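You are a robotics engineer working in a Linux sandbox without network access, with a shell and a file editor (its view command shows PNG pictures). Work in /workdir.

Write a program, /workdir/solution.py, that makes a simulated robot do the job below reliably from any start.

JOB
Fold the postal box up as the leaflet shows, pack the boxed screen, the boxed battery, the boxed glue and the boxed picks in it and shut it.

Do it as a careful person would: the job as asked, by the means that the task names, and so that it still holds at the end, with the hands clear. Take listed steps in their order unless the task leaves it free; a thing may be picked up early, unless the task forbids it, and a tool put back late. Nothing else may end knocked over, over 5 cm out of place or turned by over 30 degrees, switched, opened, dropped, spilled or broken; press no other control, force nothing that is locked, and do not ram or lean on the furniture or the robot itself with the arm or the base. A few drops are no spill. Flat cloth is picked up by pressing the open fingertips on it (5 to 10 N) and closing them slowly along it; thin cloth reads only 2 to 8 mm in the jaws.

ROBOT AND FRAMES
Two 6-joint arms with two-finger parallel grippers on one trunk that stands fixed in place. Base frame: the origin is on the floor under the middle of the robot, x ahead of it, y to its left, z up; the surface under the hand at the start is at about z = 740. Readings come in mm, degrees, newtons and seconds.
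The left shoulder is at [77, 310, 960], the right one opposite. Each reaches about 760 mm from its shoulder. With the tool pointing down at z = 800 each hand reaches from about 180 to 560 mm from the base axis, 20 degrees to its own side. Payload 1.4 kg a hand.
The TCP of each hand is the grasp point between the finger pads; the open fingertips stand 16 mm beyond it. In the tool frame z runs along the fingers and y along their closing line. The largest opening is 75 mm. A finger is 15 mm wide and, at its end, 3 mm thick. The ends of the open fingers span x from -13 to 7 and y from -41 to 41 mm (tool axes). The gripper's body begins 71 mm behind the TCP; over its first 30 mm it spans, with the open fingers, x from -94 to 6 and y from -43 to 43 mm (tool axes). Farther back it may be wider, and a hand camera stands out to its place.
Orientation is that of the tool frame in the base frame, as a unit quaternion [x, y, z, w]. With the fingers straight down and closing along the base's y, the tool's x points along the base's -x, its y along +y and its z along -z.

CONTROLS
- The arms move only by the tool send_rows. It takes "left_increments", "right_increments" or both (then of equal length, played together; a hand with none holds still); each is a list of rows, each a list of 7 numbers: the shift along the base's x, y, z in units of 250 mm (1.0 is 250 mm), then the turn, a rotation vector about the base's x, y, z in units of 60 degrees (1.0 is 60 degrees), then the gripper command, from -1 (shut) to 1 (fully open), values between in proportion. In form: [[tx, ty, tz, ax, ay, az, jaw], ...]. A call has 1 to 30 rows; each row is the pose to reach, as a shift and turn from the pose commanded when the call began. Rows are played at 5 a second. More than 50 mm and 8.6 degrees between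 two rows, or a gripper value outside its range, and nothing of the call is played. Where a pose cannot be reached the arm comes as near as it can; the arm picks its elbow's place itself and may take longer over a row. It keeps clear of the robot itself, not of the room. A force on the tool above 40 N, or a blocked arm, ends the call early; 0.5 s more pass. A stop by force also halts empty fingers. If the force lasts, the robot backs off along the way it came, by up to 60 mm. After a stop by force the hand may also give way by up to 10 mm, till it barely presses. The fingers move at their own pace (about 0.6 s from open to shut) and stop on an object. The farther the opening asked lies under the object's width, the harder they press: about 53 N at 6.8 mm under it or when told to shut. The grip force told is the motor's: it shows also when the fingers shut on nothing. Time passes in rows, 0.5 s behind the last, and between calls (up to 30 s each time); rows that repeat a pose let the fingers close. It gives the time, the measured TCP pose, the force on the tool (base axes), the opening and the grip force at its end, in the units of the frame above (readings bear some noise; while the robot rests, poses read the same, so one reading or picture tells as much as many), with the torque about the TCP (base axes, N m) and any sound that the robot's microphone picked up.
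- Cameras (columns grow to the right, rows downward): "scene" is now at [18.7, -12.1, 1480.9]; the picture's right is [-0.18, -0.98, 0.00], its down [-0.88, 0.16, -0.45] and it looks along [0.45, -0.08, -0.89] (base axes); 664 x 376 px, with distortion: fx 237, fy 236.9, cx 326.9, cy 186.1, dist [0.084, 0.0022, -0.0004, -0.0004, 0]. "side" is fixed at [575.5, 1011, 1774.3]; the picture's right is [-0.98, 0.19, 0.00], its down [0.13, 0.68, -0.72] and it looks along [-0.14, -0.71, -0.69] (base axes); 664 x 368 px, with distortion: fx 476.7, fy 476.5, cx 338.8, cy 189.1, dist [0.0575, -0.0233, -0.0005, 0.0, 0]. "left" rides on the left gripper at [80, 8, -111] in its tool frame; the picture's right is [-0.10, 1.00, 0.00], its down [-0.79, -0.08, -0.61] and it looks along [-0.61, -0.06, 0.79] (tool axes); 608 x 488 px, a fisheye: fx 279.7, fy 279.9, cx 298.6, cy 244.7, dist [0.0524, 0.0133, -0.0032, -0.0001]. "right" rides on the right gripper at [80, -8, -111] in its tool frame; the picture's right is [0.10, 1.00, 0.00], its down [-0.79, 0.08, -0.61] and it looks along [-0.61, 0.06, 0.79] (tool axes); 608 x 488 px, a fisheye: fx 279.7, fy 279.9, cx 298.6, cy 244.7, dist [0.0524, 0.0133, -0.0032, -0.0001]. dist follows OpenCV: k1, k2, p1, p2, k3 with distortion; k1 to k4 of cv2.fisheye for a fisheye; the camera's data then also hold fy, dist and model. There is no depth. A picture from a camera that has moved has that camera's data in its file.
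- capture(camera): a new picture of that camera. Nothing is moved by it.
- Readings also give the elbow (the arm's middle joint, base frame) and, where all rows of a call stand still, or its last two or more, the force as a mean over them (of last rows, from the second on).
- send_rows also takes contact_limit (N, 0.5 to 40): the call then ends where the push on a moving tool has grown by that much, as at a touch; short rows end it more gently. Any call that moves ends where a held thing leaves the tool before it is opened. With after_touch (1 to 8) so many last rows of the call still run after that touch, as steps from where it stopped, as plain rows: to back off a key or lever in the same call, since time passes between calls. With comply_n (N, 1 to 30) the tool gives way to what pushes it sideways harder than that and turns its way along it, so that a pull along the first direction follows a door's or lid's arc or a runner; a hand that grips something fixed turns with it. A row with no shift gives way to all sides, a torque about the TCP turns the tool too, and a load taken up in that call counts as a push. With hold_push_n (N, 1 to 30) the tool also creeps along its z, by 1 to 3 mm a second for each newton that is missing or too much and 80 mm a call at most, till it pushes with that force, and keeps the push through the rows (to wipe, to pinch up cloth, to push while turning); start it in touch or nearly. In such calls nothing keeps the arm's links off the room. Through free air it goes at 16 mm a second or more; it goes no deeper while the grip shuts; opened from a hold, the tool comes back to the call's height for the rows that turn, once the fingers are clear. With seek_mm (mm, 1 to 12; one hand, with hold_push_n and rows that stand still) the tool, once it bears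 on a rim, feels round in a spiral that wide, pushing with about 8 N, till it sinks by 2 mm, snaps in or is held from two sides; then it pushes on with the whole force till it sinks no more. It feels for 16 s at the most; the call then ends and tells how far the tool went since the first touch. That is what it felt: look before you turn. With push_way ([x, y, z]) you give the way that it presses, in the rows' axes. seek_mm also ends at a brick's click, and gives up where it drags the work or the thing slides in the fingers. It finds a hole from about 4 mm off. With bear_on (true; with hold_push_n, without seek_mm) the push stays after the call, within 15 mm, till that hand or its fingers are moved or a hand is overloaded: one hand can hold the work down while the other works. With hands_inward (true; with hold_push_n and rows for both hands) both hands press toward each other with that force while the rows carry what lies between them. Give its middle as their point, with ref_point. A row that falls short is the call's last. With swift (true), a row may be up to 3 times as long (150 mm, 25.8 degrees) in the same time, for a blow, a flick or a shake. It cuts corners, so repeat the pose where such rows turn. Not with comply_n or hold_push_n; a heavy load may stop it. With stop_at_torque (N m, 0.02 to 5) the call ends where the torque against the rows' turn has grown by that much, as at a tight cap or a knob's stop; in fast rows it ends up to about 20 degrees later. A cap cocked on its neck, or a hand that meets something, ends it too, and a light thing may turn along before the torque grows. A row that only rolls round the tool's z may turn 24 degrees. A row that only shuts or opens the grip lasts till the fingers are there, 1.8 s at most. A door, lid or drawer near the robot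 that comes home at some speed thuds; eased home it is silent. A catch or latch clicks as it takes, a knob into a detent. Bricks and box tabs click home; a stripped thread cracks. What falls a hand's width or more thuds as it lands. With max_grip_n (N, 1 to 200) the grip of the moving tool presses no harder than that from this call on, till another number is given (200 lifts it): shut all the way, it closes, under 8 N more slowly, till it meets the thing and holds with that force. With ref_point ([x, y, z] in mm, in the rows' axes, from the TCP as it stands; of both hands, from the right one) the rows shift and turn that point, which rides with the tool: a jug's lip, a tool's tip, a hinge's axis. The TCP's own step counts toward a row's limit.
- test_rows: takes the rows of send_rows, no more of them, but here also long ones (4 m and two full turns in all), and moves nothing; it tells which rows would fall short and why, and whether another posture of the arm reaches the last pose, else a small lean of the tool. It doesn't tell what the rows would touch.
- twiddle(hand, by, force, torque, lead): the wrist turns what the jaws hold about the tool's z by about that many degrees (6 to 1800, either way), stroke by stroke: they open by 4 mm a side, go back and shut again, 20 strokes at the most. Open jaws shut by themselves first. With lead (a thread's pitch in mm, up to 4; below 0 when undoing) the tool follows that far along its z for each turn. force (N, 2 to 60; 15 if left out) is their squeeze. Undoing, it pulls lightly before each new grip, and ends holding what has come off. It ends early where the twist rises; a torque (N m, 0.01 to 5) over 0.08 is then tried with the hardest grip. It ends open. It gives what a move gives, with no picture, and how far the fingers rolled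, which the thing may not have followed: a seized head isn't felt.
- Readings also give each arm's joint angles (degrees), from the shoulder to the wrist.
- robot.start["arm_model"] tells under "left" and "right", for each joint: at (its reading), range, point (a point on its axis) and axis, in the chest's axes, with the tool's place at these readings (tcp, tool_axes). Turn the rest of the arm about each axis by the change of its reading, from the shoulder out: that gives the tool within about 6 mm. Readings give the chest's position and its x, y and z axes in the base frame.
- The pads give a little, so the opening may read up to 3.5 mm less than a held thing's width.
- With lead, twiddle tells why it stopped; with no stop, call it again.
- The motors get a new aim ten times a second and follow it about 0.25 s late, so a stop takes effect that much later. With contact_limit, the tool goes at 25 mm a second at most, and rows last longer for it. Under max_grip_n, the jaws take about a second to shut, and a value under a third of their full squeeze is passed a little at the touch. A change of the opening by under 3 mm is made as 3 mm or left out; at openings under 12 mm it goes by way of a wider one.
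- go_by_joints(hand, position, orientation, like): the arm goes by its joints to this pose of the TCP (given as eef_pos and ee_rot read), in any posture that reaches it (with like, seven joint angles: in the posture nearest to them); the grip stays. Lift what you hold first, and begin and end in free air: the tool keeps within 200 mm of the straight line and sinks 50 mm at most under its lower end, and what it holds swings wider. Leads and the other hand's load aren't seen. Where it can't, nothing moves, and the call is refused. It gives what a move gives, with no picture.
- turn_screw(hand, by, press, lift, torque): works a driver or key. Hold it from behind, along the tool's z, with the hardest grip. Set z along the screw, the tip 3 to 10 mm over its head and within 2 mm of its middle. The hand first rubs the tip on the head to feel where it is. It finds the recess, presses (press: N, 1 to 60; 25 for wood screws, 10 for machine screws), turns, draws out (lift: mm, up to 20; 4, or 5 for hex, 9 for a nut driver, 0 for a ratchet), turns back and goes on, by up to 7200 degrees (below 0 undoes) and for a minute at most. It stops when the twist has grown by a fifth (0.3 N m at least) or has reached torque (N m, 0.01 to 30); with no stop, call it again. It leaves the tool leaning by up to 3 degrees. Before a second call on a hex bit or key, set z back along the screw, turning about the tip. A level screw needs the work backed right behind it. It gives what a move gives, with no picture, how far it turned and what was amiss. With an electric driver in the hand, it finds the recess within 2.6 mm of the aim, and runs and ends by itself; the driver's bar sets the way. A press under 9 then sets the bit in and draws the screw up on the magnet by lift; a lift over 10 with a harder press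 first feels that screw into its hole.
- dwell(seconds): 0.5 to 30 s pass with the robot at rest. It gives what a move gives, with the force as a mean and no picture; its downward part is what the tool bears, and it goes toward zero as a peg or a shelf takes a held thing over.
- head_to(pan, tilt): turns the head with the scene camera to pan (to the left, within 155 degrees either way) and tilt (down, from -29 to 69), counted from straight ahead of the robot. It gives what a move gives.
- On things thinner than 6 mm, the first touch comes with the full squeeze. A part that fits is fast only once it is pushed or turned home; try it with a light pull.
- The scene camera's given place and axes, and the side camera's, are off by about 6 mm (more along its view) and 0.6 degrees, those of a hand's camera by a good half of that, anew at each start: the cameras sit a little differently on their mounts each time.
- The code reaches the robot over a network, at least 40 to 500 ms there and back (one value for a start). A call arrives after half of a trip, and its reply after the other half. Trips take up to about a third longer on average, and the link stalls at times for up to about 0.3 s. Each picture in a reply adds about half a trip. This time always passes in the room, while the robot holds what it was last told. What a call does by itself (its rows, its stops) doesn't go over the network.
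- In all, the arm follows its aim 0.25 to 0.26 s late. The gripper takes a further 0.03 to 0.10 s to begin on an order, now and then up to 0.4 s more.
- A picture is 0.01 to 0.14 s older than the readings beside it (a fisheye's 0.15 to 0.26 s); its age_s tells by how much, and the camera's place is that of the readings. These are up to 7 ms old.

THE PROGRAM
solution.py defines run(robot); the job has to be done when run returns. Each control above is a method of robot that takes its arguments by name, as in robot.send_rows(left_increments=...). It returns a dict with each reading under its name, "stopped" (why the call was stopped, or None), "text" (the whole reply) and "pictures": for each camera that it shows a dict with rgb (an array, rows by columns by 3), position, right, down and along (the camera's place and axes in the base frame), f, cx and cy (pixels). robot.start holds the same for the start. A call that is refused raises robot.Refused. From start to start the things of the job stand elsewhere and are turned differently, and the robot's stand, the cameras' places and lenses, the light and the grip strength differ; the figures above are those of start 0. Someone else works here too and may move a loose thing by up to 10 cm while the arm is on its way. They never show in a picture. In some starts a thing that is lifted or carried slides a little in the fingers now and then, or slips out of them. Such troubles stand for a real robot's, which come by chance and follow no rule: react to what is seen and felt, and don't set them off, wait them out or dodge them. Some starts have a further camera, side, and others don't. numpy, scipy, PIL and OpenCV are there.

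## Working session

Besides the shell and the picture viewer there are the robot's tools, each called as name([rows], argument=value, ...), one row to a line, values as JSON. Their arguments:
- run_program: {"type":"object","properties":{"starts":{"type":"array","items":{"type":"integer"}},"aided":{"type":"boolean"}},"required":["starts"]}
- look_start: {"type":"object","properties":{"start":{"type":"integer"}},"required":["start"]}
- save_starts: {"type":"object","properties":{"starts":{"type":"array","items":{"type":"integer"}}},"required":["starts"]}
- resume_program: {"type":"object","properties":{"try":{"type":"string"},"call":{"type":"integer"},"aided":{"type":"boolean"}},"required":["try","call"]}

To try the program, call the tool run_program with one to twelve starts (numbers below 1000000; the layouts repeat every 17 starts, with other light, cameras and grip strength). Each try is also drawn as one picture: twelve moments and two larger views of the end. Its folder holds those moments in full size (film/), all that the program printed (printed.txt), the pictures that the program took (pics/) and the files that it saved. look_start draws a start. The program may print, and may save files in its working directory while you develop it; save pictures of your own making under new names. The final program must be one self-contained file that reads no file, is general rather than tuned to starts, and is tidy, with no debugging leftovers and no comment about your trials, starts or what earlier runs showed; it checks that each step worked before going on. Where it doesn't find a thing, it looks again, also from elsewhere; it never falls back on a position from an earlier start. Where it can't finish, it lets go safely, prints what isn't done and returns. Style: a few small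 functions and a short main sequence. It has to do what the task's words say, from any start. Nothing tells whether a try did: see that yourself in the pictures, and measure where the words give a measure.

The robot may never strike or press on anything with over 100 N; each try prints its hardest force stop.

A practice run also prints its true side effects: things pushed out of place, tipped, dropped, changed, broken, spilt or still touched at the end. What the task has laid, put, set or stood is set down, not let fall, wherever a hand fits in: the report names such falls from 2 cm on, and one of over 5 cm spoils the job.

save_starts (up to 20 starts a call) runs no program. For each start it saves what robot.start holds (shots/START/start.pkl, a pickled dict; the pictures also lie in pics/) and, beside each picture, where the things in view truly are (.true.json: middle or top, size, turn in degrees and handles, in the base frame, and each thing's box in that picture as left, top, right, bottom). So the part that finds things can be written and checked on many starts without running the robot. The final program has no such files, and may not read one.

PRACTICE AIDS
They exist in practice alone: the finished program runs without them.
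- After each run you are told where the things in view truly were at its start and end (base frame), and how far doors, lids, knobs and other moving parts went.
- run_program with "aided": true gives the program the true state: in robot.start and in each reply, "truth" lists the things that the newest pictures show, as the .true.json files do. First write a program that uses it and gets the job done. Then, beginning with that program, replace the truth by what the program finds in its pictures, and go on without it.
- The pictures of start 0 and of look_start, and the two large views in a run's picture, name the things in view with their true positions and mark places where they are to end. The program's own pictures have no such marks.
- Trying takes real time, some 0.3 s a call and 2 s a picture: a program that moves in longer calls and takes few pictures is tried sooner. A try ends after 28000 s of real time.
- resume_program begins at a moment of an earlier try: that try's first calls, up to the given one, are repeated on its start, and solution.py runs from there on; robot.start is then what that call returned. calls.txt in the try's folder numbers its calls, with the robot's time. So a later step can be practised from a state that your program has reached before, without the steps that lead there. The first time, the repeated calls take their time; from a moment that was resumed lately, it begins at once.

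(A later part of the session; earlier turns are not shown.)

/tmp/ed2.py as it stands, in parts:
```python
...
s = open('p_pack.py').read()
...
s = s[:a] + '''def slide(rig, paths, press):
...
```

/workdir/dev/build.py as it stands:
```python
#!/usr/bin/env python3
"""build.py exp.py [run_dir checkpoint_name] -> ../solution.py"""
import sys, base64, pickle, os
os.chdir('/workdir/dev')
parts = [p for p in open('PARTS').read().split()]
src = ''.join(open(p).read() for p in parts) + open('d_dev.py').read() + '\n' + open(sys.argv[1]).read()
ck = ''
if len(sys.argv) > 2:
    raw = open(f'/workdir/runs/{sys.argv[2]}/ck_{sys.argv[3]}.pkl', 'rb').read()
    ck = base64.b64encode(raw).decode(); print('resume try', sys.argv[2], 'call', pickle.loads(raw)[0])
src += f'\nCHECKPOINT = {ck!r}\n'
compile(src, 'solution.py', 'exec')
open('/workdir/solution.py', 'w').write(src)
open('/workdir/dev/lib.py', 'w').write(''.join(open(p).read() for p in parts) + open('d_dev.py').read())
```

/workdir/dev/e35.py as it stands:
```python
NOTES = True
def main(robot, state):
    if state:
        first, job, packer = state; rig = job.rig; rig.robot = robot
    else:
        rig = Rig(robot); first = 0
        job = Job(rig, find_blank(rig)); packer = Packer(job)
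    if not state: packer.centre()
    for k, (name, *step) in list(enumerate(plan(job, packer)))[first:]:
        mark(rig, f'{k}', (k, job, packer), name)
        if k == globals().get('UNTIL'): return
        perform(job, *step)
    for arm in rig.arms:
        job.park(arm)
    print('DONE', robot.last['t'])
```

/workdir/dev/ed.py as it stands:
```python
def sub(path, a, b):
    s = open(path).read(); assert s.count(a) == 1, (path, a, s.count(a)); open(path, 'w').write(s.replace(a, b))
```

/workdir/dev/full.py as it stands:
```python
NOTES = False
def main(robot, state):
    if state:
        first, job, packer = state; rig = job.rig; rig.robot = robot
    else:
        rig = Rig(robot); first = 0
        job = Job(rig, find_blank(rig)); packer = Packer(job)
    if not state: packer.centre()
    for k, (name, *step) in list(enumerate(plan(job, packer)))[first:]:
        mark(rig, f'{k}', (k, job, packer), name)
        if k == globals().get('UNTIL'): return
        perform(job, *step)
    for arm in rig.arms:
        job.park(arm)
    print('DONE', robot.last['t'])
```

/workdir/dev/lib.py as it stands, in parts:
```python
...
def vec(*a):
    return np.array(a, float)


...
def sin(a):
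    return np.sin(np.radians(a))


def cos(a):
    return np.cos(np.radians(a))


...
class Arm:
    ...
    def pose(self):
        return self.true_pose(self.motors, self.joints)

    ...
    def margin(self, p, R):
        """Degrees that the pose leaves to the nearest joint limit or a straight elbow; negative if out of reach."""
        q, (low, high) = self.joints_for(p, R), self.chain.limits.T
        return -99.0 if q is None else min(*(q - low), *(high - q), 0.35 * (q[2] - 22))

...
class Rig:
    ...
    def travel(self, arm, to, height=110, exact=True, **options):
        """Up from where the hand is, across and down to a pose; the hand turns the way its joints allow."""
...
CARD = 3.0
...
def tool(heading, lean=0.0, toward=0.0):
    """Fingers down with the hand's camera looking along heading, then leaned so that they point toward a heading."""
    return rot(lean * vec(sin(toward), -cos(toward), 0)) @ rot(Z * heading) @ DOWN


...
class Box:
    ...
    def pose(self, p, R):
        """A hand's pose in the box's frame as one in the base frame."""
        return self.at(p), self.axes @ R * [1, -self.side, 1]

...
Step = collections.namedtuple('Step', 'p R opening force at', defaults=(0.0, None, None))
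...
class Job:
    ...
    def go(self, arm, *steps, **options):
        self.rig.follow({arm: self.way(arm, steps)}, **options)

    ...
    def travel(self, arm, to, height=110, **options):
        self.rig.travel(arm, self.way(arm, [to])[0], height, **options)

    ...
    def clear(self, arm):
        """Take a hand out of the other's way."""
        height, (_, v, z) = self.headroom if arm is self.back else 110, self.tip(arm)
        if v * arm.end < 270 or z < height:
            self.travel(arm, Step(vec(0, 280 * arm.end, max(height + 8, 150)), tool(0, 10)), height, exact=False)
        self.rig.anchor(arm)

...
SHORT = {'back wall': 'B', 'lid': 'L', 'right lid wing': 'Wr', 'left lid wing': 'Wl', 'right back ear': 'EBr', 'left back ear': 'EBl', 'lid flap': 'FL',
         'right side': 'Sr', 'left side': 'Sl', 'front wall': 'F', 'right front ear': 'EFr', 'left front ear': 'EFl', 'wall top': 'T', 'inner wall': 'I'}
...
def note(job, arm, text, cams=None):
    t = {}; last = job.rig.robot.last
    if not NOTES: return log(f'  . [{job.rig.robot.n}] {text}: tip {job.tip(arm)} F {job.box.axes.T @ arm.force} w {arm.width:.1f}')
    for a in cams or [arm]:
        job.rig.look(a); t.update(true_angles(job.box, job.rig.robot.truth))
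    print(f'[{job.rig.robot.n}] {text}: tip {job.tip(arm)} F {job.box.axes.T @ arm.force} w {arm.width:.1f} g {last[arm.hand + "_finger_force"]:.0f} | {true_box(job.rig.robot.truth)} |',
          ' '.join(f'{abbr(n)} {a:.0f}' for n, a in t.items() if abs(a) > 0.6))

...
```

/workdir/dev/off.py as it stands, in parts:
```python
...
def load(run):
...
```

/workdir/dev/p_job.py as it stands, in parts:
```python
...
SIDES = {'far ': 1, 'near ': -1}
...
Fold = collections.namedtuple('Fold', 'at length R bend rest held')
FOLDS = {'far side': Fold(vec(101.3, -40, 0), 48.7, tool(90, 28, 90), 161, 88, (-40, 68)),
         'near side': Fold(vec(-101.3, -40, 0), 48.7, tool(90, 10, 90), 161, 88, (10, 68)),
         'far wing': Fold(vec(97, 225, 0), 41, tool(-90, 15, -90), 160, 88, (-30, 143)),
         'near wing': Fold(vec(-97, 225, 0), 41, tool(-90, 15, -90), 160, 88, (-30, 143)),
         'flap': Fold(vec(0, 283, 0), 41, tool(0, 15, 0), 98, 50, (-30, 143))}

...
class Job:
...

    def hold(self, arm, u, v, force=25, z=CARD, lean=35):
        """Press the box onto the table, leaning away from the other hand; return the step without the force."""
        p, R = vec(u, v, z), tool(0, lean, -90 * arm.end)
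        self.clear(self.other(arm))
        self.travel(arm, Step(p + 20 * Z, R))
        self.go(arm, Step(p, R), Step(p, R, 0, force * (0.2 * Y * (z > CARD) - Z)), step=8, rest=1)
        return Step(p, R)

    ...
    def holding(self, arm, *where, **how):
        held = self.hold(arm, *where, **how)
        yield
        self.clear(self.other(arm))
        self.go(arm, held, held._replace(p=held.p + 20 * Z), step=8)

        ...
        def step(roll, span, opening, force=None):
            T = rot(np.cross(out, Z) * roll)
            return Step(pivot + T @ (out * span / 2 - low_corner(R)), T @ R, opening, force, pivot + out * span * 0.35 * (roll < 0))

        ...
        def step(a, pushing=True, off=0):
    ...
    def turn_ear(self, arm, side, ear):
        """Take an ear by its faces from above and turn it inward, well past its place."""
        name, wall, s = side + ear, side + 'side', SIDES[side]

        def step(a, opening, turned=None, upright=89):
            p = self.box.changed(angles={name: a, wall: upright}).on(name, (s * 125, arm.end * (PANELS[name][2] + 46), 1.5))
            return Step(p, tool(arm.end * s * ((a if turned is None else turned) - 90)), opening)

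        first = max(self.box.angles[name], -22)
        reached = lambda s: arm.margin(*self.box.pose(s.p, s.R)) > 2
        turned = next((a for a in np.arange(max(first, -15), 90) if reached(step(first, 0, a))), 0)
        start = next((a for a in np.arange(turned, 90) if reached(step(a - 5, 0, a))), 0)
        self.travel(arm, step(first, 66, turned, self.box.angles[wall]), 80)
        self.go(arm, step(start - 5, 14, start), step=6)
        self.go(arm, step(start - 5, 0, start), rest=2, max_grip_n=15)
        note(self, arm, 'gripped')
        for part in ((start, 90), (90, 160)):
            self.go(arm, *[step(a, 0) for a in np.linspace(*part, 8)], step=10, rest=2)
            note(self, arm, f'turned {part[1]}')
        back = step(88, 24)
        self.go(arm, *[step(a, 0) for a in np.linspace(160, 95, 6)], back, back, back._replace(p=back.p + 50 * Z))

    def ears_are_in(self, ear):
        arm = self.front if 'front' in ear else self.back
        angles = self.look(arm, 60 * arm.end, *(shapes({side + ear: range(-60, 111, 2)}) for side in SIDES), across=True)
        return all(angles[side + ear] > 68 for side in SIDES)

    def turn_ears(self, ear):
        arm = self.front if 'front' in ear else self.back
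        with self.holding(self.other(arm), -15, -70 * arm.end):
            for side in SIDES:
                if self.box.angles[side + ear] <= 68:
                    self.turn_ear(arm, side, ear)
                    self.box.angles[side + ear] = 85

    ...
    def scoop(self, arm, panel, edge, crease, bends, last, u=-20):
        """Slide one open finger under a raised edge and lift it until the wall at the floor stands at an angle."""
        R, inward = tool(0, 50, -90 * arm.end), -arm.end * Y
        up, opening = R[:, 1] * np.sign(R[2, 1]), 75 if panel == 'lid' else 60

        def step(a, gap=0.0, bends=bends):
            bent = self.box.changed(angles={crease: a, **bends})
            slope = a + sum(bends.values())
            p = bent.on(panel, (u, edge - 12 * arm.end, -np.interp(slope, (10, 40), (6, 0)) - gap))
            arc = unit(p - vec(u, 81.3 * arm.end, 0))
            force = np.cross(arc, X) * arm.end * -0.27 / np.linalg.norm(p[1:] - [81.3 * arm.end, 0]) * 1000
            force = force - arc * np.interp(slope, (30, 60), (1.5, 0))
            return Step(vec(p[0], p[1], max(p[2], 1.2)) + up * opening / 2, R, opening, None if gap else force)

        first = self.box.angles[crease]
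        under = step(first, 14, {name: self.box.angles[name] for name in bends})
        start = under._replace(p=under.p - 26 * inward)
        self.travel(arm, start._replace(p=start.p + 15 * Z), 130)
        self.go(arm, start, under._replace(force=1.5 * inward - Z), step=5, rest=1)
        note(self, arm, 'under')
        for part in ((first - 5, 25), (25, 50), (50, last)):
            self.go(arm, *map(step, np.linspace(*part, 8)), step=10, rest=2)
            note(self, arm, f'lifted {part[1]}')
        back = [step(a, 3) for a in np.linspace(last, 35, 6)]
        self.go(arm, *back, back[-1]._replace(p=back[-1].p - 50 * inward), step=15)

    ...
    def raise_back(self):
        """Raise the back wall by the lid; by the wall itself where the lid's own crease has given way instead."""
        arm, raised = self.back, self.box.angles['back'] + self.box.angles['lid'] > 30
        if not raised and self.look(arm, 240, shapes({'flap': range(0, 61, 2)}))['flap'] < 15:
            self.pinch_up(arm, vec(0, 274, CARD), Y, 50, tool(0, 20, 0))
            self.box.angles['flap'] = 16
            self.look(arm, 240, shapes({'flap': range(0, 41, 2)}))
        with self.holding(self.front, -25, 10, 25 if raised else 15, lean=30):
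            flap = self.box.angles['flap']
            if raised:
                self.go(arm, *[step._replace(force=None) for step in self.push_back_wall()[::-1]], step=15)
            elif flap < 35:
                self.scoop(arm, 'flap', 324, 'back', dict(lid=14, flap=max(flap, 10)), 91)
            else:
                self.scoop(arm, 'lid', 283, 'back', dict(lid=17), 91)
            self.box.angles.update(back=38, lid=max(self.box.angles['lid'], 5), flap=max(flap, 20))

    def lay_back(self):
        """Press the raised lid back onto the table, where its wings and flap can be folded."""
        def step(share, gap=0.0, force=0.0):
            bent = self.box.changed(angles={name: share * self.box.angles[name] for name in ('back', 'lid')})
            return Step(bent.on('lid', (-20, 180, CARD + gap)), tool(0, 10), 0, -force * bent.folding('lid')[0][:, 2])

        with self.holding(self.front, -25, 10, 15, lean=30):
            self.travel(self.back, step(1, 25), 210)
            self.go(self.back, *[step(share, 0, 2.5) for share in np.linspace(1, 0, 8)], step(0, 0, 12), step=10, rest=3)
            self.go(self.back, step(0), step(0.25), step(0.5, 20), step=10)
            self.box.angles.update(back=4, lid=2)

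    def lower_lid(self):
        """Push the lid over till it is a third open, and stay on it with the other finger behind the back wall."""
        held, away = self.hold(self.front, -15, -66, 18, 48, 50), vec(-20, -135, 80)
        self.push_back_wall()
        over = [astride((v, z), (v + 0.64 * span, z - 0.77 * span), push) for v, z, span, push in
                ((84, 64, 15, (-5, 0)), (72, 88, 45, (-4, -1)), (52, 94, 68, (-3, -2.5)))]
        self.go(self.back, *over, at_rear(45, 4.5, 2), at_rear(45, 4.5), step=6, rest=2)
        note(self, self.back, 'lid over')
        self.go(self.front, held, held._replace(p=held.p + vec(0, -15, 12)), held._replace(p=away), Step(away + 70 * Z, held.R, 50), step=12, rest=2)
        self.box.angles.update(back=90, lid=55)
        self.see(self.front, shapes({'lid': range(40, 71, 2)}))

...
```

```bash
cd /workdir/dev; W=230 ./lg | head -50
```

```text
061_start10
[403] == 11 lift the lid
[406] look l [391.8  27.5] -1.0 q0.77 | 392,29,741 179 t0 | back 8 lid 0/4
[409] look r [391.   30.3] -1.1 q0.74 | 392,29,741 179 t0 | flap 50/50 NW 91/84
[415] under: tip [-19.4 247.   37.3] F [-1.2  0.2  1. ] w 75.0 g 0 | 392,29,741 179 t0 | flap 34 NS 90 inner 85 front 89 top 94 NFE 90 NBE 84 NW 84
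[417] lifted 25: tip [-21.3 205.3 144.6] F [-0.  -0.3  0.3] w 75.0 g 0 | 392,29,741 179 t0 | NS 90 inner 85 front 89 top 94 NFE 90 NBE 84 back 2 FS 90 FBE 75 lid 3
[419] lifted 50: tip [-20.7 141.7 199.9] F [0.2 0.5 0. ] w 75.0 g 0 | 392,29,741 179 t0 | NS 90 inner 85 front 89 top 94 NFE 90 NBE 84 back 2 FS 90 FBE 75 NW 84
[421] lifted 91: tip [-21.6  13.5 216. ] F [-1.8  0.1 -0.1] w 75.0 g 0 | 392,29,741 179 t0 | NS 90 inner 85 front 89 top 94 NFE 90 NBE 84 back 2 FS 90 FBE 75 lid 3
[426] look l [391.   27.5] -1.2 q0.89 | 392,29,741 179 t0 | back 4/2 lid 0 flap 47/38
[429] look r [389.8  29.2] -1.2 q0.90 | 392,29,741 179 t0 | flap 41/38 NW 93/84
[435] under: tip [-22.1 245.3  34.1] F [-1.7  1.9  5.1] w 74.9 g 0 | 392,29,741 179 t0 | flap 28 NS 90 inner 85 front 89 top 94 NFE 90 NW 84 NBE 84
[437] lifted 25: tip [-19.8 204.8 146.2] F [ 0.5  0.2 -2.1] w 75.0 g 0 | 392,29,741 179 t0 | NS 90 inner 85 front 89 top 94 NFE 90 NBE 84 back 2 FS 90 FBE 75 lid 3
[439] lifted 50: tip [-20.7 141.6 200.5] F [-0.7  0.  -0.7] w 75.0 g 0 | 392,29,741 179 t0 | NS 90 inner 85 front 89 top 94 NFE 90 NBE 84 back 2 FS 90 FBE 75 NW 84
[441] lifted 91: tip [-21.4  12.6 215.3] F [-1.1  1.6  0.2] w 75.0 g 0 | 392,29,741 179 t0 | NS 90 inner 85 front 89 top 94 NFE 90 NBE 84 back 2 FS 90 FBE 75 lid 3
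[446] look l [390.6  27.1] -1.2 q0.85 | 392,28,741 179 t0 | back 4/2 lid 0
[449] look r [390.   29.2] -1.3 q0.89 | 392,28,741 179 t0 | flap 38/38 NW 93/84
[455] under: tip [-21.6 245.6  34.4] F [1.1 2.9 3.1] w 74.9 g 0 | 392,28,741 179 t0 | flap 28 NS 90 inner 85 front 89 top 94 NFE 90 NW 84 NBE 84
[457] lifted 25: tip [-20.9 204.1 145.1] F [-0.6  0.2 -0.3] w 75.0 g 0 | 392,28,741 179 t0 | NS 90 inner 85 front 89 top 94 NFE 90 NBE 84 back 2 FS 90 FBE 75 lid 3
[459] lifted 50: tip [-21.3 142.6 199.8] F [-0.3  0.8 -0.3] w 75.0 g 0 | 392,28,741 179 t0 | NS 90 inner 85 front 89 top 94 NFE 90 NBE 84 back 2 FS 90 FBE 75 NW 84
[461] lifted 91: tip [-20.7  13.4 214.9] F [-1.3  1.   0.2] w 75.0 g 0 | 392,28,741 179 t0 | NS 90 inner 85 front 89 top 94 NFE 90 NBE 84 back 2 FS 90 FBE 75 lid 3
[466] look l [390.6  27.2] -1.2 q0.87 | 392,28,741 179 t0 | back 4/2 lid 0
[469] look r [390.3  28.8] -1.2 q0.85 | 392,28,741 179 t0 | flap 38/38 NW 92/84
[475] under: tip [-21.3 245.6  34.5] F [-0.3  2.8  3.8] w 74.9 g 0 | 392,28,741 179 t0 | flap 28 NS 90 inner 85 front 89 top 94 NFE 90 NW 84 NBE 84
[477] lifted 25: tip [-20.  204.1 144.9] F [ 0.4 -0.1 -0.3] w 75.0 g 0 | 392,28,741 179 t0 | NS 90 inner 85 front 89 top 94 NFE 90 NBE 84 back 2 FS 90 FBE 75 lid 3
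[479] lifted 50: tip [-21.5 142.8 199.2] F [-0.2 -1.1 -1.1] w 75.0 g 0 | 392,28,741 179 t0 | NS 90 inner 85 front 89 top 94 NFE 90 NBE 84 back 2 FS 90 FBE 75 NW 84
[481] lifted 91: tip [-20.9  12.9 215.4] F [-1.3  0.7  0.1] w 75.0 g 0 | 392,28,741 179 t0 | NS 90 inner 85 front 89 top 94 NFE 90 NBE 84 back 2 FS 90 FBE 75 lid 3
[486] look l [391.3  27.3] -1.2 q0.81 | 392,28,741 179 t0 | back 3/2 lid 0
[489] look r [390.3  28.2] -1.2 q0.82 | 392,28,741 179 t0 | flap 38/38 NW 93/84
[495] under: tip [-21.6 245.8  34.5] F [-1.   0.8  2.8] w 74.9 g 0 | 392,28,741 179 t0 | flap 28 NS 90 inner 85 front 89 top 94 NFE 90 NW 84 NBE 84
[497] lifted 25: tip [-20.7 204.4 147.1] F [-0.3  0.3 -0.4] w 75.0 g 0 | 392,28,741 179 t0 | NS 90 inner 85 front 89 top 94 NFE 90 NBE 84 back 2 FS 90 FBE 75 lid 3
[499] lifted 50: tip [-21.  142.  199.7] F [ 1.5 -0.4  1.5] w 75.0 g 0 | 392,28,741 179 t0 | NS 90 inner 85 front 89 top 94 NFE 90 NBE 84 back 2 FS 90 FBE 75 NW 84
[501] lifted 91: tip [-22.   13.5 216. ] F [-1.   0.2  0.3] w 75.0 g 0 | 392,28,741 179 t0 | NS 90 inner 85 front 89 top 94 NFE 90 NBE 84 back 2 FS 90 FBE 75 lid 3
[506] look l [392.4  27.5] -0.9 q0.84 | 392,28,741 179 t0 | back 0/2 lid 4
  File "solution.py", line 1695, in main
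    perform(job, *step)
  File "solution.py", line 1522, in perform
    raise Halt(trouble)
<run_path>.Halt: it does not come out right
```

```bash
cd /workdir/dev; cat > hist.py <<'E'
"""hist.py run names...: true angles over the pictures, when they change"""
import sys, pickle
from lib import SHORT
V = pickle.load(open(f'/workdir/runs/{sys.argv[1]}/views.pkl', 'rb'))
for name in sys.argv[2:]:
    last, out = None, []
    for e in V:
        for t in e['truth'] or []:
            if 'now' in t and SHORT[t['name'][11:]] == name and (last is None or abs(t['now'] - last) > 1.2):
                last = t['now']; out.append(f"{e['n']}:{last:.0f}")
    print(name, *out)
E
for s in 10 0 5 12; do echo start $s; ./py hist.py 059_start$s EBl EBr; done; ./sm 059
```

```text
start 10
EBl 9:0 198:-40 232:82 352:78 378:75 424:81 439:82
EBr 5:0 198:-38 232:84
start 0
EBl 3:0 140:-36 160:82 306:80 356:85 424:90
EBr 5:0 140:-38 160:84 424:90
start 5
EBl 7:0 164:-41 184:84 415:86
EBr 5:0 164:-38 184:84 413:86
start 12
EBl 5:0 173:-38 193:-36 207:-24 221:84 475:90
EBr 5:0 173:-41 193:82 419:85 475:90
059_start0: 0:26 1:26 2:22 3:23 4:29 5:23 6:30 7:11 8:27 9:26 10:25 11:18 12:12 13:12 14:27 15:13 16: @413
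      1 DONE 1147.8
059_start10: 0:49 1:26 2:22 3:37 4:29 5:23 6:30 7:11 8:27 9:26 10:25 11:78 12:12 13:20 14:14 15:13 16: @540
      1 DONE 1535.6
059_start12: 0:38 1:26 2:22 3:51 4:29 5:23 6:30 7:11 8:27 9:26 10:25 11:18 12:14 13:13 14:14 15:14 16: @465
      1 HALT the lid has not come down ['shut:1240', 'lower_lid:1215']
      1 HALT the right hand cannot reach [643. 160. 915.] ['is_shut:1236', 'look:955', 'travel:883', 'travel:274']
      1 HALT the right hand cannot reach [698. 179. 915.] ['is_shut:1236', 'look:955', 'travel:883', 'travel:274']
      1 HALT the right hand cannot reach [712. 194. 915.] ['is_shut:1236', 'look:955', 'travel:883', 'travel:274']
      1 HALT the right hand cannot reach [713. 194. 915.] ['is_shut:1236', 'look:955', 'travel:883', 'travel:274']
      1 HALT the right hand cannot reach [713. 167. 915.] ['is_shut:1236', 'look:955', 'travel:883', 'travel:274']
059_start5: 0:38 1:26 2:22 3:23 4:29 5:26 6:43 7:11 8:27 9:26 10:25 11:42 12:12 13: @425
      5 HALT the boxed battery cannot be gripped ['pack:1466', '__enter__:141', 'carrying:1401', 'pick:1378']
      1 <run_path>.Halt: the boxed battery cannot be gripped
059_start9: : @
      1 <run_path>.Halt: the postal box cannot be slid within reach
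```

```bash
cd /workdir/dev; cat > e36.py <<'E'
NOTES = True
def main(robot, state):
    first, job, packer = state; rig = job.rig; rig.robot = robot
    self = job; arm = self.front
    self.clear(arm)
    self.rig.travel(self.back, self.box.pose(vec(0, 262, 70), tool(-90, 25, -90)) + (75,), rest=2)
    cams = [self.back]
    note(self, arm, 'before', cams)
    p, R = vec(-30, 143, CARD), tool(0, 35, 90)
    self.travel(arm, Step(p + 20 * Z, R), rest=2)
    note(self, arm, 'above', cams)
    self.go(arm, Step(p, R), step=8, rest=2)
    note(self, arm, 'touch', cams)
    self.go(arm, Step(p, R, 0, -25 * Z), step=8, rest=2)
    note(self, arm, 'pressed', cams + [arm, None])
    self.go(arm, Step(p, R), Step(p + 20 * Z, R), step=8, rest=2)
    note(self, arm, 'released', cams)
    self.clear(arm)
    note(self, arm, 'cleared', cams)
E
python3 build.py e36.py 059_start10 8
```

```text
resume try 059_start10 call 325
```

resume_program(try="059_start10", call=325, aided=true)

```text
start 10: the program ran to its end; ended at 847 s after 15 calls; force stops 0; side effects: none; picture: runs/062_start10/film.png
truly, at the start (base frame, mm): postal box middle [482.0, 70.0, 741.0], turned 164.0 degrees; boxed screen middle [529.0, 331.0, 749.0], turned 86.0 degrees; postal box inside top [481.0, 69.0, 743.0], turned 164.0 degrees; boxed battery middle [707.0, 414.0, 749.0], turned 81.0 degrees; boxed glue middle [364.0, -331.0, 750.0], turned -26.0 degrees; boxed picks middle [590.0, -307.0, 748.0], turned -106.0 degrees; postal box right lid wing middle [314.0, -100.0, 741.0], turned to 0.0 degrees (shut 90.0, open 0.0); postal box lid middle [426.0, -128.0, 741.0], turned to 0.0 degrees (shut 90.0, open 0.0); postal box lid flap middle [401.0, -221.0, 741.0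], turned to 0.0 degrees (shut 90.0, open 0.0); postal box right back ear middle [333.0, 3.0, 741.0], turned to 0.0 degrees (shut 90.0, open 0.0); postal box back wall middle [453.0, -32.0, 741.0], turned to -0.0 degrees (shut 90.0, open 0.0); postal box left lid wing middle [537.0, -162.0, 741.0], turned to 0.0 degrees (shut 90.0, open 0.0); postal box right side middle [361.0, 104.0, 741.0], turned to 0.0 degrees (shut 90.0, open 0.0); postal box left back ear middle [574.0, -65.0, 741.0], turned to 0.0 degrees (shut 90.0, open 0.0); postal box left side middle [603.0, 37.0, 741.0], turned to 0.0 degrees (shut 90.0, open 0.0); postal box right front ear middle [390.0, 208.0, 741.0], turned to -0.0 degrees (shut 90.0, open 0.0)
truly, at the end (base frame, mm): postal box middle [393.0, 28.0, 741.0], turned 180.0 degrees; boxed screen middle [368.0, 361.0, 749.0], turned 90.0 degrees; postal box inside top [392.0, 27.0, 743.0], turned 180.0 degrees; boxed battery middle [707.0, 414.0, 749.0], turned 81.0 degrees; boxed glue middle [350.0, -434.0, 750.0], turned -90.0 degrees; boxed picks middle [330.0, -509.0, 748.0], turned -90.0 degrees; postal box lid flap middle [391.0, -270.0, 778.0], turned to 20.1 degrees (shut 90.0, open 0.0); postal box lid middle [392.0, -177.0, 757.0], turned to 3.9 degrees (shut 90.0, open 0.0); postal box right lid wing middle [276.0, -179.0, 758.0], turned to 0.2 degrees (shut 90.0, open 0.0); postal box left lid wing middle [507.0, -181.0, 758.0], turned to 0.1 degrees (shut 90.0, open 0.0); postal box back wall middle [392.0, -77.0, 744.0], turned to 4.9 degrees (shut 90.0, open 0.0); postal box right back ear middle [317.0, -53.0, 766.0], turned to 83.8 degrees (shut 90.0, open 0.0); postal box left back ear middle [467.0, -55.0, 766.0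], turned to 79.6 degrees (shut 90.0, open 0.0); postal box wall top middle [393.0, 107.0, 789.0], turned to 94.6 degrees (shut 90.0, open 0.0); postal box front wall middle [393.0, 110.0, 766.0], turned to 89.4 degrees (shut 90.0, open 0.0); postal box inner wall middle [393.0, 103.0, 765.0], turned to 84.5 degrees (shut 90.0, open 0.0)
truly, parts that move: postal box right lid wing turns from 90 (shut) to 0 (open) degrees: 0 at the start, 0 to 0.2 on the way, 0.2 at the end; postal box lid turns from 90 (shut) to 0 (open) degrees: 0 at the start, -0.1 to 9.4 on the way, 3.9 at the end; postal box lid flap turns from 90 (shut) to 0 (open) degrees: 0 at the start, 0 to 44.9 on the way, 20.1 at the end; postal box right back ear turns from 90 (shut) to 0 (open) degrees: 0 at the start, -78.6 to 159.2 on the way, 83.8 at the end; postal box back wall turns from 90 (shut) to 0 (open) degrees: -0 at the start, -0.5 to 82.2 on the way, 4.9 at the end; postal box left lid wing turns from 90 (shut) to 0 (open) degrees: 0 at the start, 0 to 0.1 on the way, 0.1 at the end; postal box right side turns from 90 (shut) to 0 (open) degrees: 0 at the start, 0 to 161.3 on the way, 89.7 at the end; postal box left back ear turns from 90 (shut) to 0 (open) degrees: 0 at the start, -78.9 to 154.8 on the way, 79.6 at the end
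```

```bash
cd /workdir/dev; W=230 ./lg | head -20; ./py hist.py 062_start10 EBl EBr; python3 vw.py . 3 0.9 - 325-345
```

```text
062_start10
[328] before: tip [  -0.2 -283.   150. ] F [ 0.1  0.5 -0.5] w 0.0 g 30 | 393,29,741 180 t0 | flap 20 lid 4 back 4 NBE 84 FBE 82 top 95 front 89 inner 84
[330] above: tip [-28.8 144.2  25.1] F [ 0.5 -0.1  1.1] w 0.0 g 30 | 393,29,741 180 t0 | back 4 flap 20 NBE 84 lid 4 FBE 82 NS 90 FS 90 inner 84
[332] touch: tip [-29.6 144.2   5.9] F [-0.5 -2.4  3.5] w 0.0 g 30 | 393,28,748 180 t4 | back 4 NBE 84 flap 20 lid 3 FBE 82 NS 90 FS 90 inner 84
[336] pressed: tip [-34.  136.3  -8.4] F [-0.1 -0.6 27. ] w 0.0 g 29 | 393,28,752 180 t6 | back 4 NBE 84 lid 2 flap 20 FBE 80 NS 90 FS 90 inner 84
[338] released: tip [-30.9 143.8  22.2] F [ 0.1 -0.1 -1. ] w 0.0 g 29 | 393,28,741 180 t0 | back 5 flap 20 NBE 84 lid 4 FBE 80 NS 90 FS 90 inner 84
[340] cleared: tip [  -1.7 -279.8  147.8] F [ 0.4 -0.  -0.6] w 0.0 g 30 | 393,28,741 180 t0 | flap 20 lid 4 back 5 NBE 84 FBE 80 top 95 front 89 inner 84
EBl 328:82 334:80
EBr 328:84
8 (1317, 1641, 3)
```

View /tmp/a.png

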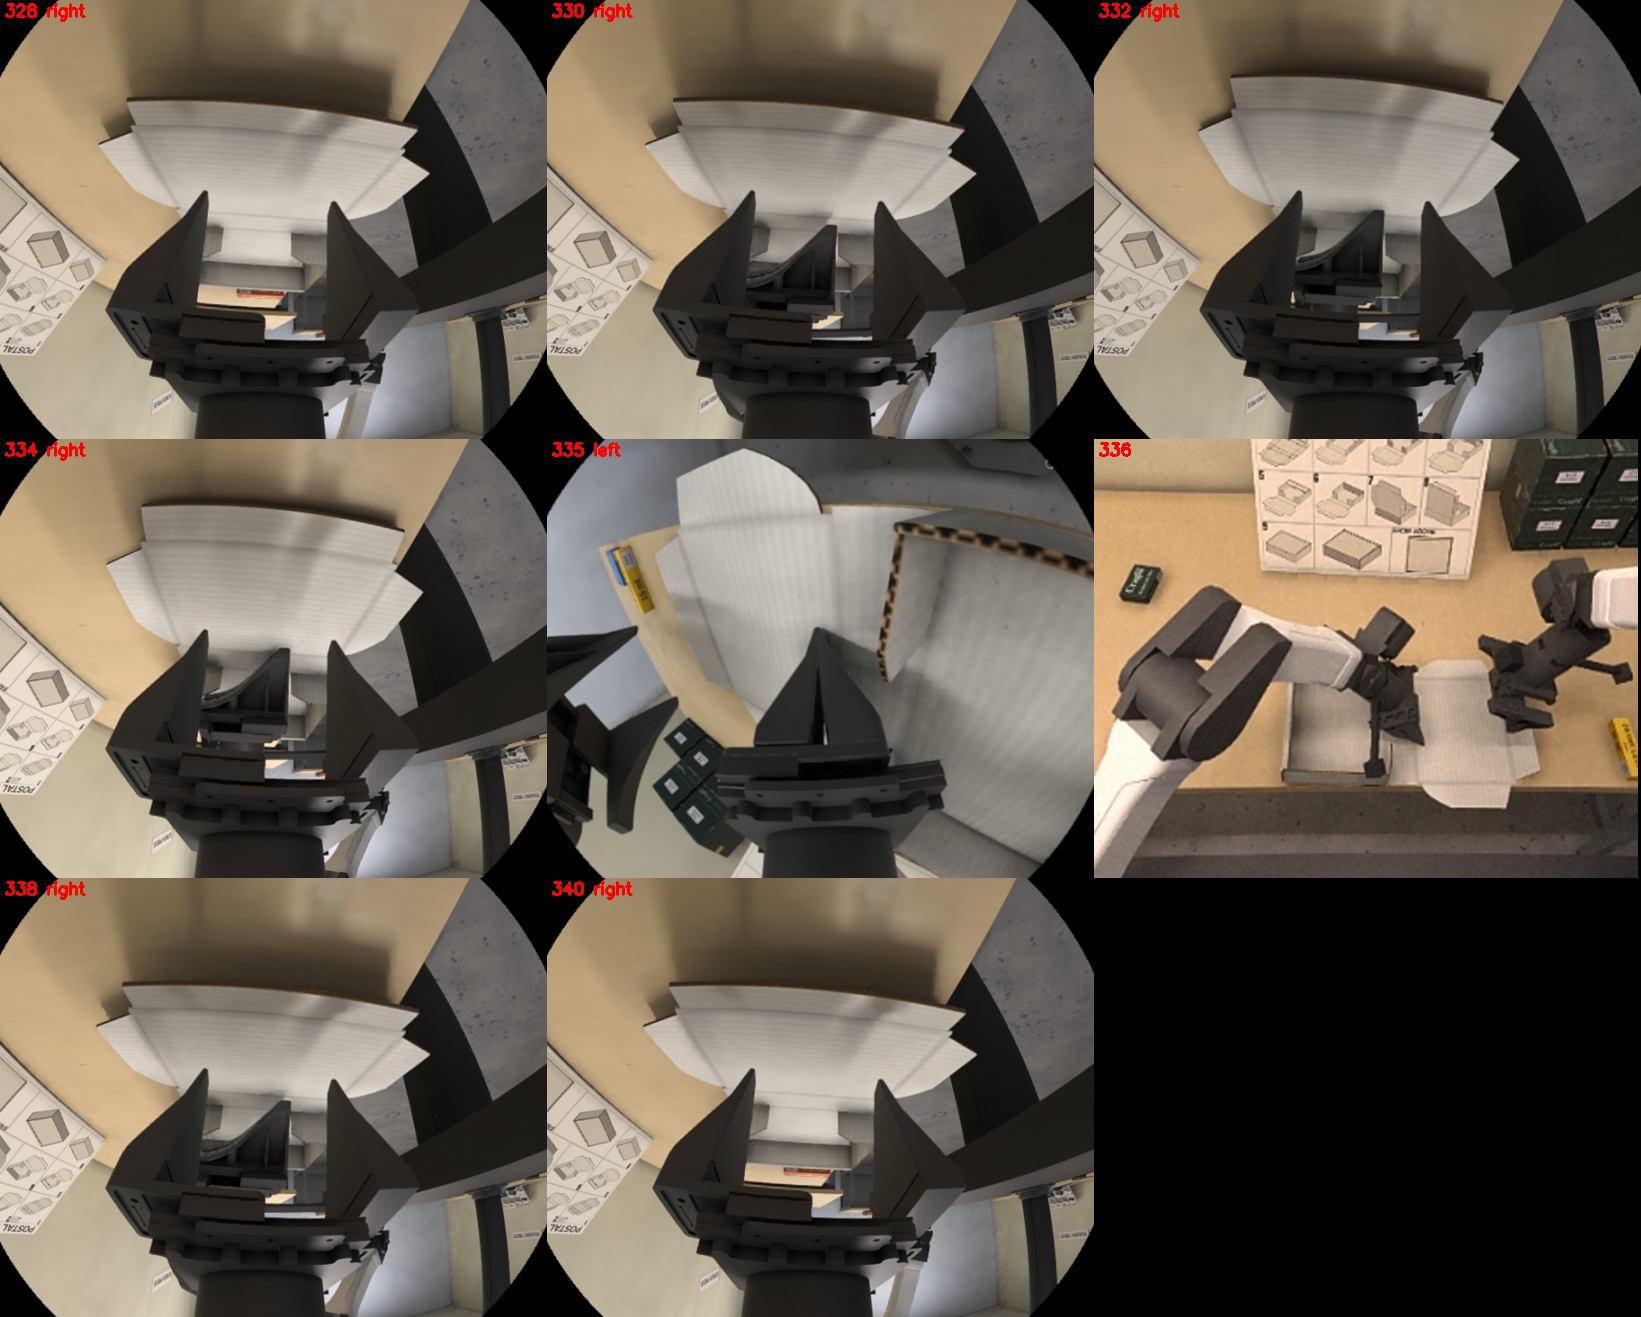

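```bash
cd /workdir/dev; cat > /tmp/e.py <<'E'
from ed import sub
sub('p_job.py', """         'far wing': Fold(vec(97, 225, 0), 41, tool(-90, 15, -90), 160, 88, (-30, 143)),
         'near wing': Fold(vec(-97, 225, 0), 41, tool(-90, 15, -90), 160, 88, (-30, 143)),
         'flap': Fold(vec(0, 283, 0), 41, tool(0, 15, 0), 98, 50, (-30, 143))}""",
"""         'far wing': Fold(vec(97, 240, 0), 41, tool(-90, 20, -90), 160, 88, (-33, 148, 25)),
         'near wing': Fold(vec(-97, 240, 0), 41, tool(-90, 20, -90), 160, 88, (-33, 148, 25)),
         'flap': Fold(vec(0, 283, 0), 41, tool(0, 15, 0), 98, 50, (-33, 148, 25))}""")
sub('p_job.py', "def hold(self, arm, u, v, force=25, z=CARD, lean=35):", "def hold(self, arm, u, v, lean=35, force=25, z=CARD):")
sub('p_job.py', "with self.holding(self.front, -25, 10, 25 if raised else 15, lean=30):", "with self.holding(self.front, -25, 10, 30, 20):")
sub('p_job.py', "with self.holding(self.front, -25, 10, 15, lean=30):", "with self.holding(self.front, -25, 10, 30, 15):")
sub('p_job.py', "self.hold(self.front, -15, -66, 18, 48, 50)", "self.hold(self.front, -15, -66, 50, 18, 48)")
sub('p_job.py', "start = under._replace(p=under.p - 26 * inward)", "start = under._replace(p=under.p - (48 if panel == 'lid' else 26) * inward)")
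sub('p_job.py', "return all(angles[side + ear] > 68 for side in SIDES)", "return all(angles[side + ear] > 75 for side in SIDES)")
sub('p_job.py', "if self.box.angles[side + ear] <= 68:", "if self.box.angles[side + ear] <= 75:")
E
./py /tmp/e.py;  python3 build.py e35.py 059_start10 11; python3 dry.py 0 | grep -v '^[0-9]' | cut -c1-200
```

```text
resume try 059_start10 call 403
```

resume_program(try="059_start10", call=403, aided=true)

```text
start 10: the program ran to its end; ended at 1330 s after 121 calls; force stops 0; side effects: none; picture: runs/063_start10/film.png
truly, at the start (base frame, mm): postal box middle [482.0, 70.0, 741.0], turned 164.0 degrees; boxed screen middle [529.0, 331.0, 749.0], turned 86.0 degrees; postal box inside top [481.0, 69.0, 743.0], turned 164.0 degrees; boxed battery middle [707.0, 414.0, 749.0], turned 81.0 degrees; boxed glue middle [364.0, -331.0, 750.0], turned -26.0 degrees; boxed picks middle [590.0, -307.0, 748.0], turned -106.0 degrees; postal box right lid wing middle [314.0, -100.0, 741.0], turned to 0.0 degrees (shut 90.0, open 0.0); postal box lid middle [426.0, -128.0, 741.0], turned to 0.0 degrees (shut 90.0, open 0.0); postal box lid flap middle [401.0, -221.0, 741.0], turned to 0.0 degrees (shut 90.0, open 0.0); postal box right back ear middle [333.0, 3.0, 741.0], turned to 0.0 degrees (shut 90.0, open 0.0); postal box back wall middle [453.0, -32.0, 741.0], turned to -0.0 degrees (shut 90.0, open 0.0); postal box left lid wing middle [537.0, -162.0, 741.0], turned to 0.0 degrees (shut 90.0, open 0.0); postal box right side middle [361.0, 104.0, 741.0], turned to 0.0 degrees (shut 90.0, open 0.0); postal box left back ear middle [574.0, -65.0, 741.0], turned to 0.0 degrees (shut 90.0, open 0.0);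 postal box left side middle [603.0, 37.0, 741.0], turned to 0.0 degrees (shut 90.0, open 0.0); postal box right front ear middle [390.0, 208.0, 741.0], turned to -0.0 degrees (shut 90.0, open 0.0)
truly, at the end (base frame, mm): postal box middle [392.0, 32.0, 741.0], turned 179.0 degrees; boxed screen middle [413.0, -9.0, 752.0], turned 89.0 degrees; postal box inside top [392.0, 31.0, 743.0], turned 179.0 degrees; boxed battery middle [446.0, 55.0, 752.0], turned 90.0 degrees; boxed glue middle [325.0, 27.0, 753.0], turned -1.0 degrees; boxed picks middle [369.0, 59.0, 751.0], turned -2.0 degrees; postal box wall top middle [394.0, 111.0, 790.0], turned to 90.0 degrees (shut 90.0, open 0.0); postal box front wall middle [394.0, 114.0, 766.0], turned to 89.4 degrees (shut 90.0, open 0.0)
truly, parts that move: postal box right lid wing turns from 90 (shut) to 0 (open) degrees: 0 at the start, 0 to 87.8 on the way, 87.8 at the end; postal box lid turns from 90 (shut) to 0 (open) degrees: 0 at the start, 0 to 94.8 on the way, 94.8 at the end; postal box lid flap turns from 90 (shut) to 0 (open) degrees: 0 at the start, 0 to 114.3 on the way, 84.9 at the end; postal box right back ear turns from 90 (shut) to 0 (open) degrees: 0 at the start, 0 to 90.2 on the way, 89.4 at the end; postal box back wall turns from 90 (shut) to 0 (open) degrees: -0 at the start, -0 to 90.5 on the way, 87.5 at the end; postal box left lid wing turns from 90 (shut) to 0 (open) degrees: 0 at the start, 0 to 87.8 on the way, 87.8 at the end; postal box right side turns from 90 (shut) to 0 (open) degrees: 0 at the start, 0 to 89.7 on the way, 89.6 at the end; postal box left back ear turns from 90 (shut) to 0 (open) degrees: 0 at the start, 0 to 90.1 on the way, 89.4 at the end
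```

```bash
cd /workdir/dev; W=230 ./lg | grep -v 'slide\|close\|grip\|put\|held'
```

```text
063_start10
[403] == 11 lift the lid
[406] look l [391.8  27.5] -1.0 q0.77 | 392,29,741 179 t0 | back 8 lid 0/4
[409] look r [391.3  29.9] -1.1 q0.72 | 392,29,741 179 t0 | flap 50/50 NW 91/84
[415] under: tip [-20.6 247.1  34.8] F [ 0.4  0.7 -0.7] w 75.0 g 0 | 392,29,741 179 t0 | flap 50 lid 4 NS 90 inner 85 front 89 top 94 NFE 90 NW 84 NBE 84 back 6
[417] lifted 25: tip [-20.8 206.3 144.2] F [-1.   0.  -1.3] w 75.0 g 0 | 392,29,741 179 t0 | flap 50 NS 90 inner 89 front 89 top 90 NFE 90 lid 28 NBE 84 back 17 NW 84
[419] lifted 50: tip [-20.5 143.7 197.5] F [-0.4  1.   0. ] w 75.0 g 0 | 392,29,741 179 t0 | flap 50 NS 90 inner 90 front 89 top 89 NFE 90 NBE 84 back 24 lid 51 FS 89
[421] lifted 91: tip [-21.8  13.7 216.1] F [-1.6  0.3  1.5] w 75.0 g 0 | 392,29,741 179 t0 | flap 50 NS 90 inner 90 front 89 top 89 NFE 90 NBE 88 back 64 lid 50 FS 89
[426] look l [392.1  27.3] -1.1 q0.74 | 392,29,741 179 t0 | back 23 lid 13/22
[431] wall up: tip [-20.6  82.6  42.5] F [ 0.7  2.6 -2.4] w 0.0 g 0 | 392,29,741 179 t0 | back 90 NBE 90 NS 89 inner 90 lid 24 front 89 top 89 NFE 90 FBE 90 NW 84
[436] look l [391.7  26.3] -1.2 q0.78 | 392,28,741 179 t0 | back 38 lid 24/24 NW 91/84
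[436] == 12 pack the boxed screen
[444] look l [390.7  26.8] -1.3 q0.64 | 392,28,741 179 t0 | 
[449] == 13 pack the boxed battery
[464] look l [391.4  27.6] -1.1 q0.87 | 392,28,741 179 t0 | 
[469] == 14 pack the boxed glue
[478] look r [392.3  24.9] -1.0 q0.81 | 392,28,741 179 t0 | NW 91/84
[483] == 15 pack the boxed picks
[492] look r [392.6  24.9] -1.2 q0.85 | 392,28,741 179 t0 | NW 91/84
[497] == 16 shut the lid
hidden? [np.float64(0.6), np.float64(0.9), np.float64(0.9), np.float64(0.6)]
[502] look l [390.7  27.2] -1.2 q0.82 | 392,28,741 179 t0 | back 35 lid 23/23 NW 92/84
[507] wall up: tip [-21.1  82.   43. ] F [0.  6.2 1. ] w 0.2 g 0 | 392,28,741 179 t0 | top 90 inner 89 front 90 back 90 NBE 90 NFE 90 lid 23 FBE 90 NW 84 NS 89
[509] lid over: tip [-20.2  64.2  54.1] F [0.  0.4 2.9] w 72.6 g 1 | 392,29,741 179 t0 | top 90 inner 89 front 90 back 90 NFE 90 NBE 90 lid 56 flap 50 FBE 90 NW 87
[511] look l [392.9  26.6] -1.5 q0.76 | 392,29,741 179 t0 | lid 55/56
[514] tucked: tip [-19.7 -75.2  35. ] F [ 1.8 -6.6 -0.4] w 32.5 g 0 | 392,31,741 179 t0 | top 90 front 90 inner 89 flap 114 back 90 lid 76 NFE 90 NBE 90 NW 88 FBE 90
hidden? [np.float64(7.3), inf, inf, inf]
[522] look l [393.6  22.1] -1.2 q0.80 | 392,32,741 179 t0 | back 90 lid 93/95 flap 85/85
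DONE 1329.9
```

```bash
cd /workdir/dev; W=230 ./lg 059_start12 | sed -n '/== 2 /,/== 4 /p'; W=230 ./lg 059_start10 | sed -n '/== 3 /,/== 4 /p' | grep -v slide; W=230 ./lg 059_start5 | sed -n '/== 0 /,/== 1 /p'; W=230 ./lg 059_start0 | sed -n '/== 14 /,/== 15 /p'
```

```text
[148] == 2 turn the front ears in
[150] look r [395.6 -30.8] 1.5 q0.86 | 388,-31,742 1 t0 | NFE -39/-38 FFE -41/-41
  . [156] gripped: tip [ 115.5 -121.5   25.4] F [-0.1 -0.7  1.2] w 2.6
  . [157] turned 90: tip [ 56.9 -78.7  25.5] F [-2.7 -0.5 -2.1] w 2.6
  . [158] turned 160: tip [ 84.2 -34.7  25.5] F [1.2 0.1 1.4] w 2.9
  . [162] gripped: tip [-105.2 -124.4   25.9] F [-0.6 -0.3 -0.3] w 2.6
  . [163] turned 90: tip [-52.8 -77.5  26.8] F [ 1.3 -0.7  0.5] w 2.6
  . [164] turned 160: tip [-83.  -32.7  26.2] F [0.3 1.3 2.9] w 2.6
[170] look r [395.6 -32.2] 1.6 q0.86 | 388,-32,742 1 t0 | NFE 85/84 FFE 84/83
[170] == 3 turn the back ears in
[173] look l [394.7 -29.5] 1.4 q0.91 | 388,-32,742 1 t0 | NBE -39/-38 FBE -41/-41
  . [179] gripped: tip [116.  123.6  22.8] F [ 1.7 -0.8 -0.1] w 2.6
  . [180] turned 90: tip [55.5 77.9 23.9] F [ 0.5 -0.3 -2.2] w 2.6
  . [181] turned 160: tip [83.9 35.3 23.6] F [ 2.9 -1.  -0.4] w 3.1
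  . [185] gripped: tip [-93.5 123.2  25.9] F [-0.2 -0.5  0.1] w 0.0
  . [186] turned 90: tip [-54.9  77.6  26.7] F [-1.4  1.2 -0.4] w 0.0
  . [187] turned 160: tip [-86.9  35.5  23.6] F [ 0.4 -1.2 -0.8] w 0.0
[193] look l [394.6 -29.2] 1.4 q0.90 | 388,-31,741 1 t0 | NBE -37/-36 FBE 83/82
   [197] TIGHT hands 162 platform 38 joints 2
  . [199] gripped: tip [-92.7 124.7  25.3] F [ 0.3 -0.4  0.2] w 0.0
  . [200] turned 90: tip [-55.4  78.2  26.8] F [-0.8  0.5  0.8] w 0.0
  . [201] turned 160: tip [-86.7  36.1  24.5] F [ 0.5 -0.7  0. ] w 0.0
[207] look l [393.8 -28.2] 1.2 q0.90 | 388,-29,742 1 t0 | NBE -24/-24 FBE 83/82
   [211] TIGHT hands 162 platform 38 joints 2
  . [213] gripped: tip [-90.  121.9  26. ] F [ 0.6  0.2 -0.6] w 2.9
  . [214] turned 90: tip [-54.7  77.3  26. ] F [-1.4 -0.3 -0.8] w 2.6
  . [215] turned 160: tip [-84.7  34.4  26.1] F [ 2.5 -2.3  2. ] w 2.6
[221] look l [394.  -27.8] 1.2 q0.88 | 388,-29,742 1 t0 | NBE 84/84 FBE 82/82
[221] == 4 raise the front wall
[195] == 3 turn the back ears in
[198] look r [400.6  27.6] -0.8 q0.82 | 399,30,742 179 t0 | NBE -57/-38 FBE -41/-40
centre from [400.6  27.6 179.2] off [-7.6  0.4  0.8] shifts [-8.2  0.4 -3.8  0.4]
[209] look l [389.9  28.2] -0.9 q0.70 | 392,29,742 179 t0 | 
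[212] look r [392.4  27. ] -0.6 q0.78 | 392,29,742 179 t0 | NBE -56/-38 FBE -41/-40
  . [218] gripped: tip [115.  122.7  24.5] F [-2.6  2.7  0.3] w 2.7
  . [219] turned 90: tip [54.4 78.3 25.3] F [-1.   0.7 -0.5] w 2.7
  . [220] turned 160: tip [83.2 36.  24.8] F [ 0.1  0.3 -0.6] w 2.9
   [222] TIGHT hands 152 platform 44 joints 2
  . [224] gripped: tip [-95.6 123.8  25.1] F [-0.5  1.8  0.2] w 2.5
  . [225] turned 90: tip [-54.3  78.7  26.2] F [-1.5  1.8  0.5] w 2.5
  . [226] turned 160: tip [-85.7  33.9  25.1] F [-1.  -0.2  0.3] w 2.5
[232] look r [392.7  26.3] -0.6 q0.86 | 392,28,742 179 t0 | NBE 84/84 FBE 83/82
[232] == 4 raise the front wall
[75] == 0 fold the far side
[77] look l [394.1  24.9] -0.6 q0.99 | 389,33,742 -179 t0 | FS 0/0 FFE 0/0 FBE 0
  . [79] landed: tip [116.5 -39.6  -6.1] F [-4.3 -1.3 27.8] w 65.3
  . [80] closed: tip [117.4 -39.   -5.9] F [-0.5 -0.6 29. ] w 60.9
  . [81] roll 19 w 60.9: tip [105.9 -41.7   2.3] F [-2.3 -3.2 30.2] w 53.0
  . [83] landed: tip [117.6 -39.5  -4.6] F [ 2.8  0.1 28.6] w 66.5
  . [84] closed: tip [115.7 -39.3  -4.8] F [ 1.6 -1.5 28.3] w 62.7
  . [85] roll 33 w 62.7: tip [101.  -41.9   7.3] F [-6.8 -2.8 35.3] w 55.4
[89] look l [395.7  26.1] -0.5 q0.99 | 390,32,742 -179 t0 | FS 6/2 FFE 0 FBE 0
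  . [95] pushed: tip [ 29.6 -39.2  13. ] F [-0.7 -1.1 26.5] w 74.5
[101] look l [389.2  29.9] 1.9 q0.98 | 384,37,742 -177 t0 | FS 79/80 FFE -12/-11 FBE -11
  . [107] pushed: tip [ 21.4 -42.   13. ] F [-0.5 -1.4 34.5] w 74.1
[113] look l [389.2  31. ] 2.0 q0.94 | 384,38,742 -177 t0 | FS 90/91 FFE -42/-41 FBE -41
[113] == 1 fold the near side
[373] == 14 pack the boxed glue
[377] close glue miss 0.5 [ 299.4 -403.4  740.   124.3] | [295.0, -407.0, 750.0] -56.0 t0
[380] grip glue w 23.2 err [ 1.2 -0.   0.9] lean 0.0
[383] look r [395.2  25.6] -0.0 q0.86 | 398,23,741 180 t0 | 
[383] held at [330.2  20.1 829.9] glue miss 5.1 [327.8   4.7 820.9  96.5] | [333.0, 18.0, 830.0] -89.0 t0
[386] put glue w 23.2 err [ 1.  -0.2  0.3] [-1.  -0.3  2.9]
[388] close glue miss 2.6 [332.2  19.2 743.   87.5] | [332.0, 17.0, 753.0] -90.0 t0
[400] scan glue miss 1.0 [330.2  25.6 740.   91.3] | [332.0, 17.0, 753.0] -90.0 t0
[400] == 15 pack the boxed picks
```

```bash
cd /workdir/dev; cat > /tmp/e.py <<'E'
from ed import sub
sub('p_job.py', """        first = max(self.box.angles[name], -22)
        reached = lambda s: arm.margin(*self.box.pose(s.p, s.R)) > 2
        turned = next((a for a in np.arange(max(first, -15), 90) if reached(step(first, 0, a))), 0)
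        start = next((a for a in np.arange(turned, 90) if reached(step(a - 5, 0, a))), 0)
        self.travel(arm, step(first, 66, turned, self.box.angles[wall]), 80)
""", """        def around(turned):
            outer = step(first - 30, 60, turned, self.box.angles[wall])
            return outer._replace(p=outer.p - 30 * vec(s * cos(turned), arm.end * sin(turned), 0))

        first = max(self.box.angles[name], -42)
        reached = lambda to: arm.margin(*self.box.pose(to.p, to.R)) > 2
        turned = next((a for a in np.arange(max(first, -15), 90) if reached(around(a))), 0)
        start = next((a for a in np.arange(turned, 90) if reached(step(a - 5, 0, a))), 0)
        self.travel(arm, around(turned), 80)
""")
sub('p_job.py', "tool(90, 28, 90), 161, 88", "tool(90, 28, 90), 164, 88")
E
./py /tmp/e.py;  python3 build.py full.py; python3 dry.py 0 1 | grep -v '^[0-9]* -\?1 [0-9]\{3\}' | cut -c1-200
```

```text
5 1 ('FAIL', 'turn the back ears in', 'right hand cannot reach [518. -57. 764.]', ['turn_ears:1068', 'turn_ear:1048', 'travel:883', 'travel:278'])
      6 1 pack the boxed battery joint (1, 'park:900')
      11 1 turn the back ears in hands (15, 'turn_ear:1056')
      11 1 fold the near wing hands (20, 'push_over:1003')
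      11 1 fold the flap hands (15, 'push_over:1004')
```

```bash
cd /workdir/dev; sed -i 's/(-33, 148, 25)/(-33, 144, 25)/' p_job.py; sed -i 's/outer = step(first - 30, 60, turned/outer = step(first - 12 - (turned - first) \/ 3, 60, turned/' p_job.py;  python3 build.py full.py; python3 dry.py 1 2 | cut -c1-200
```

```text
      6 1 pack the boxed screen joint (1, 'park:900')
      11 1 turn the back ears in hands (15, 'turn_ear:1053')
      11 1 fold the flap hands (18, 'push_over:1004')
      1 2 turn the back ears in hands (19, 'turn_ear:1053')
```

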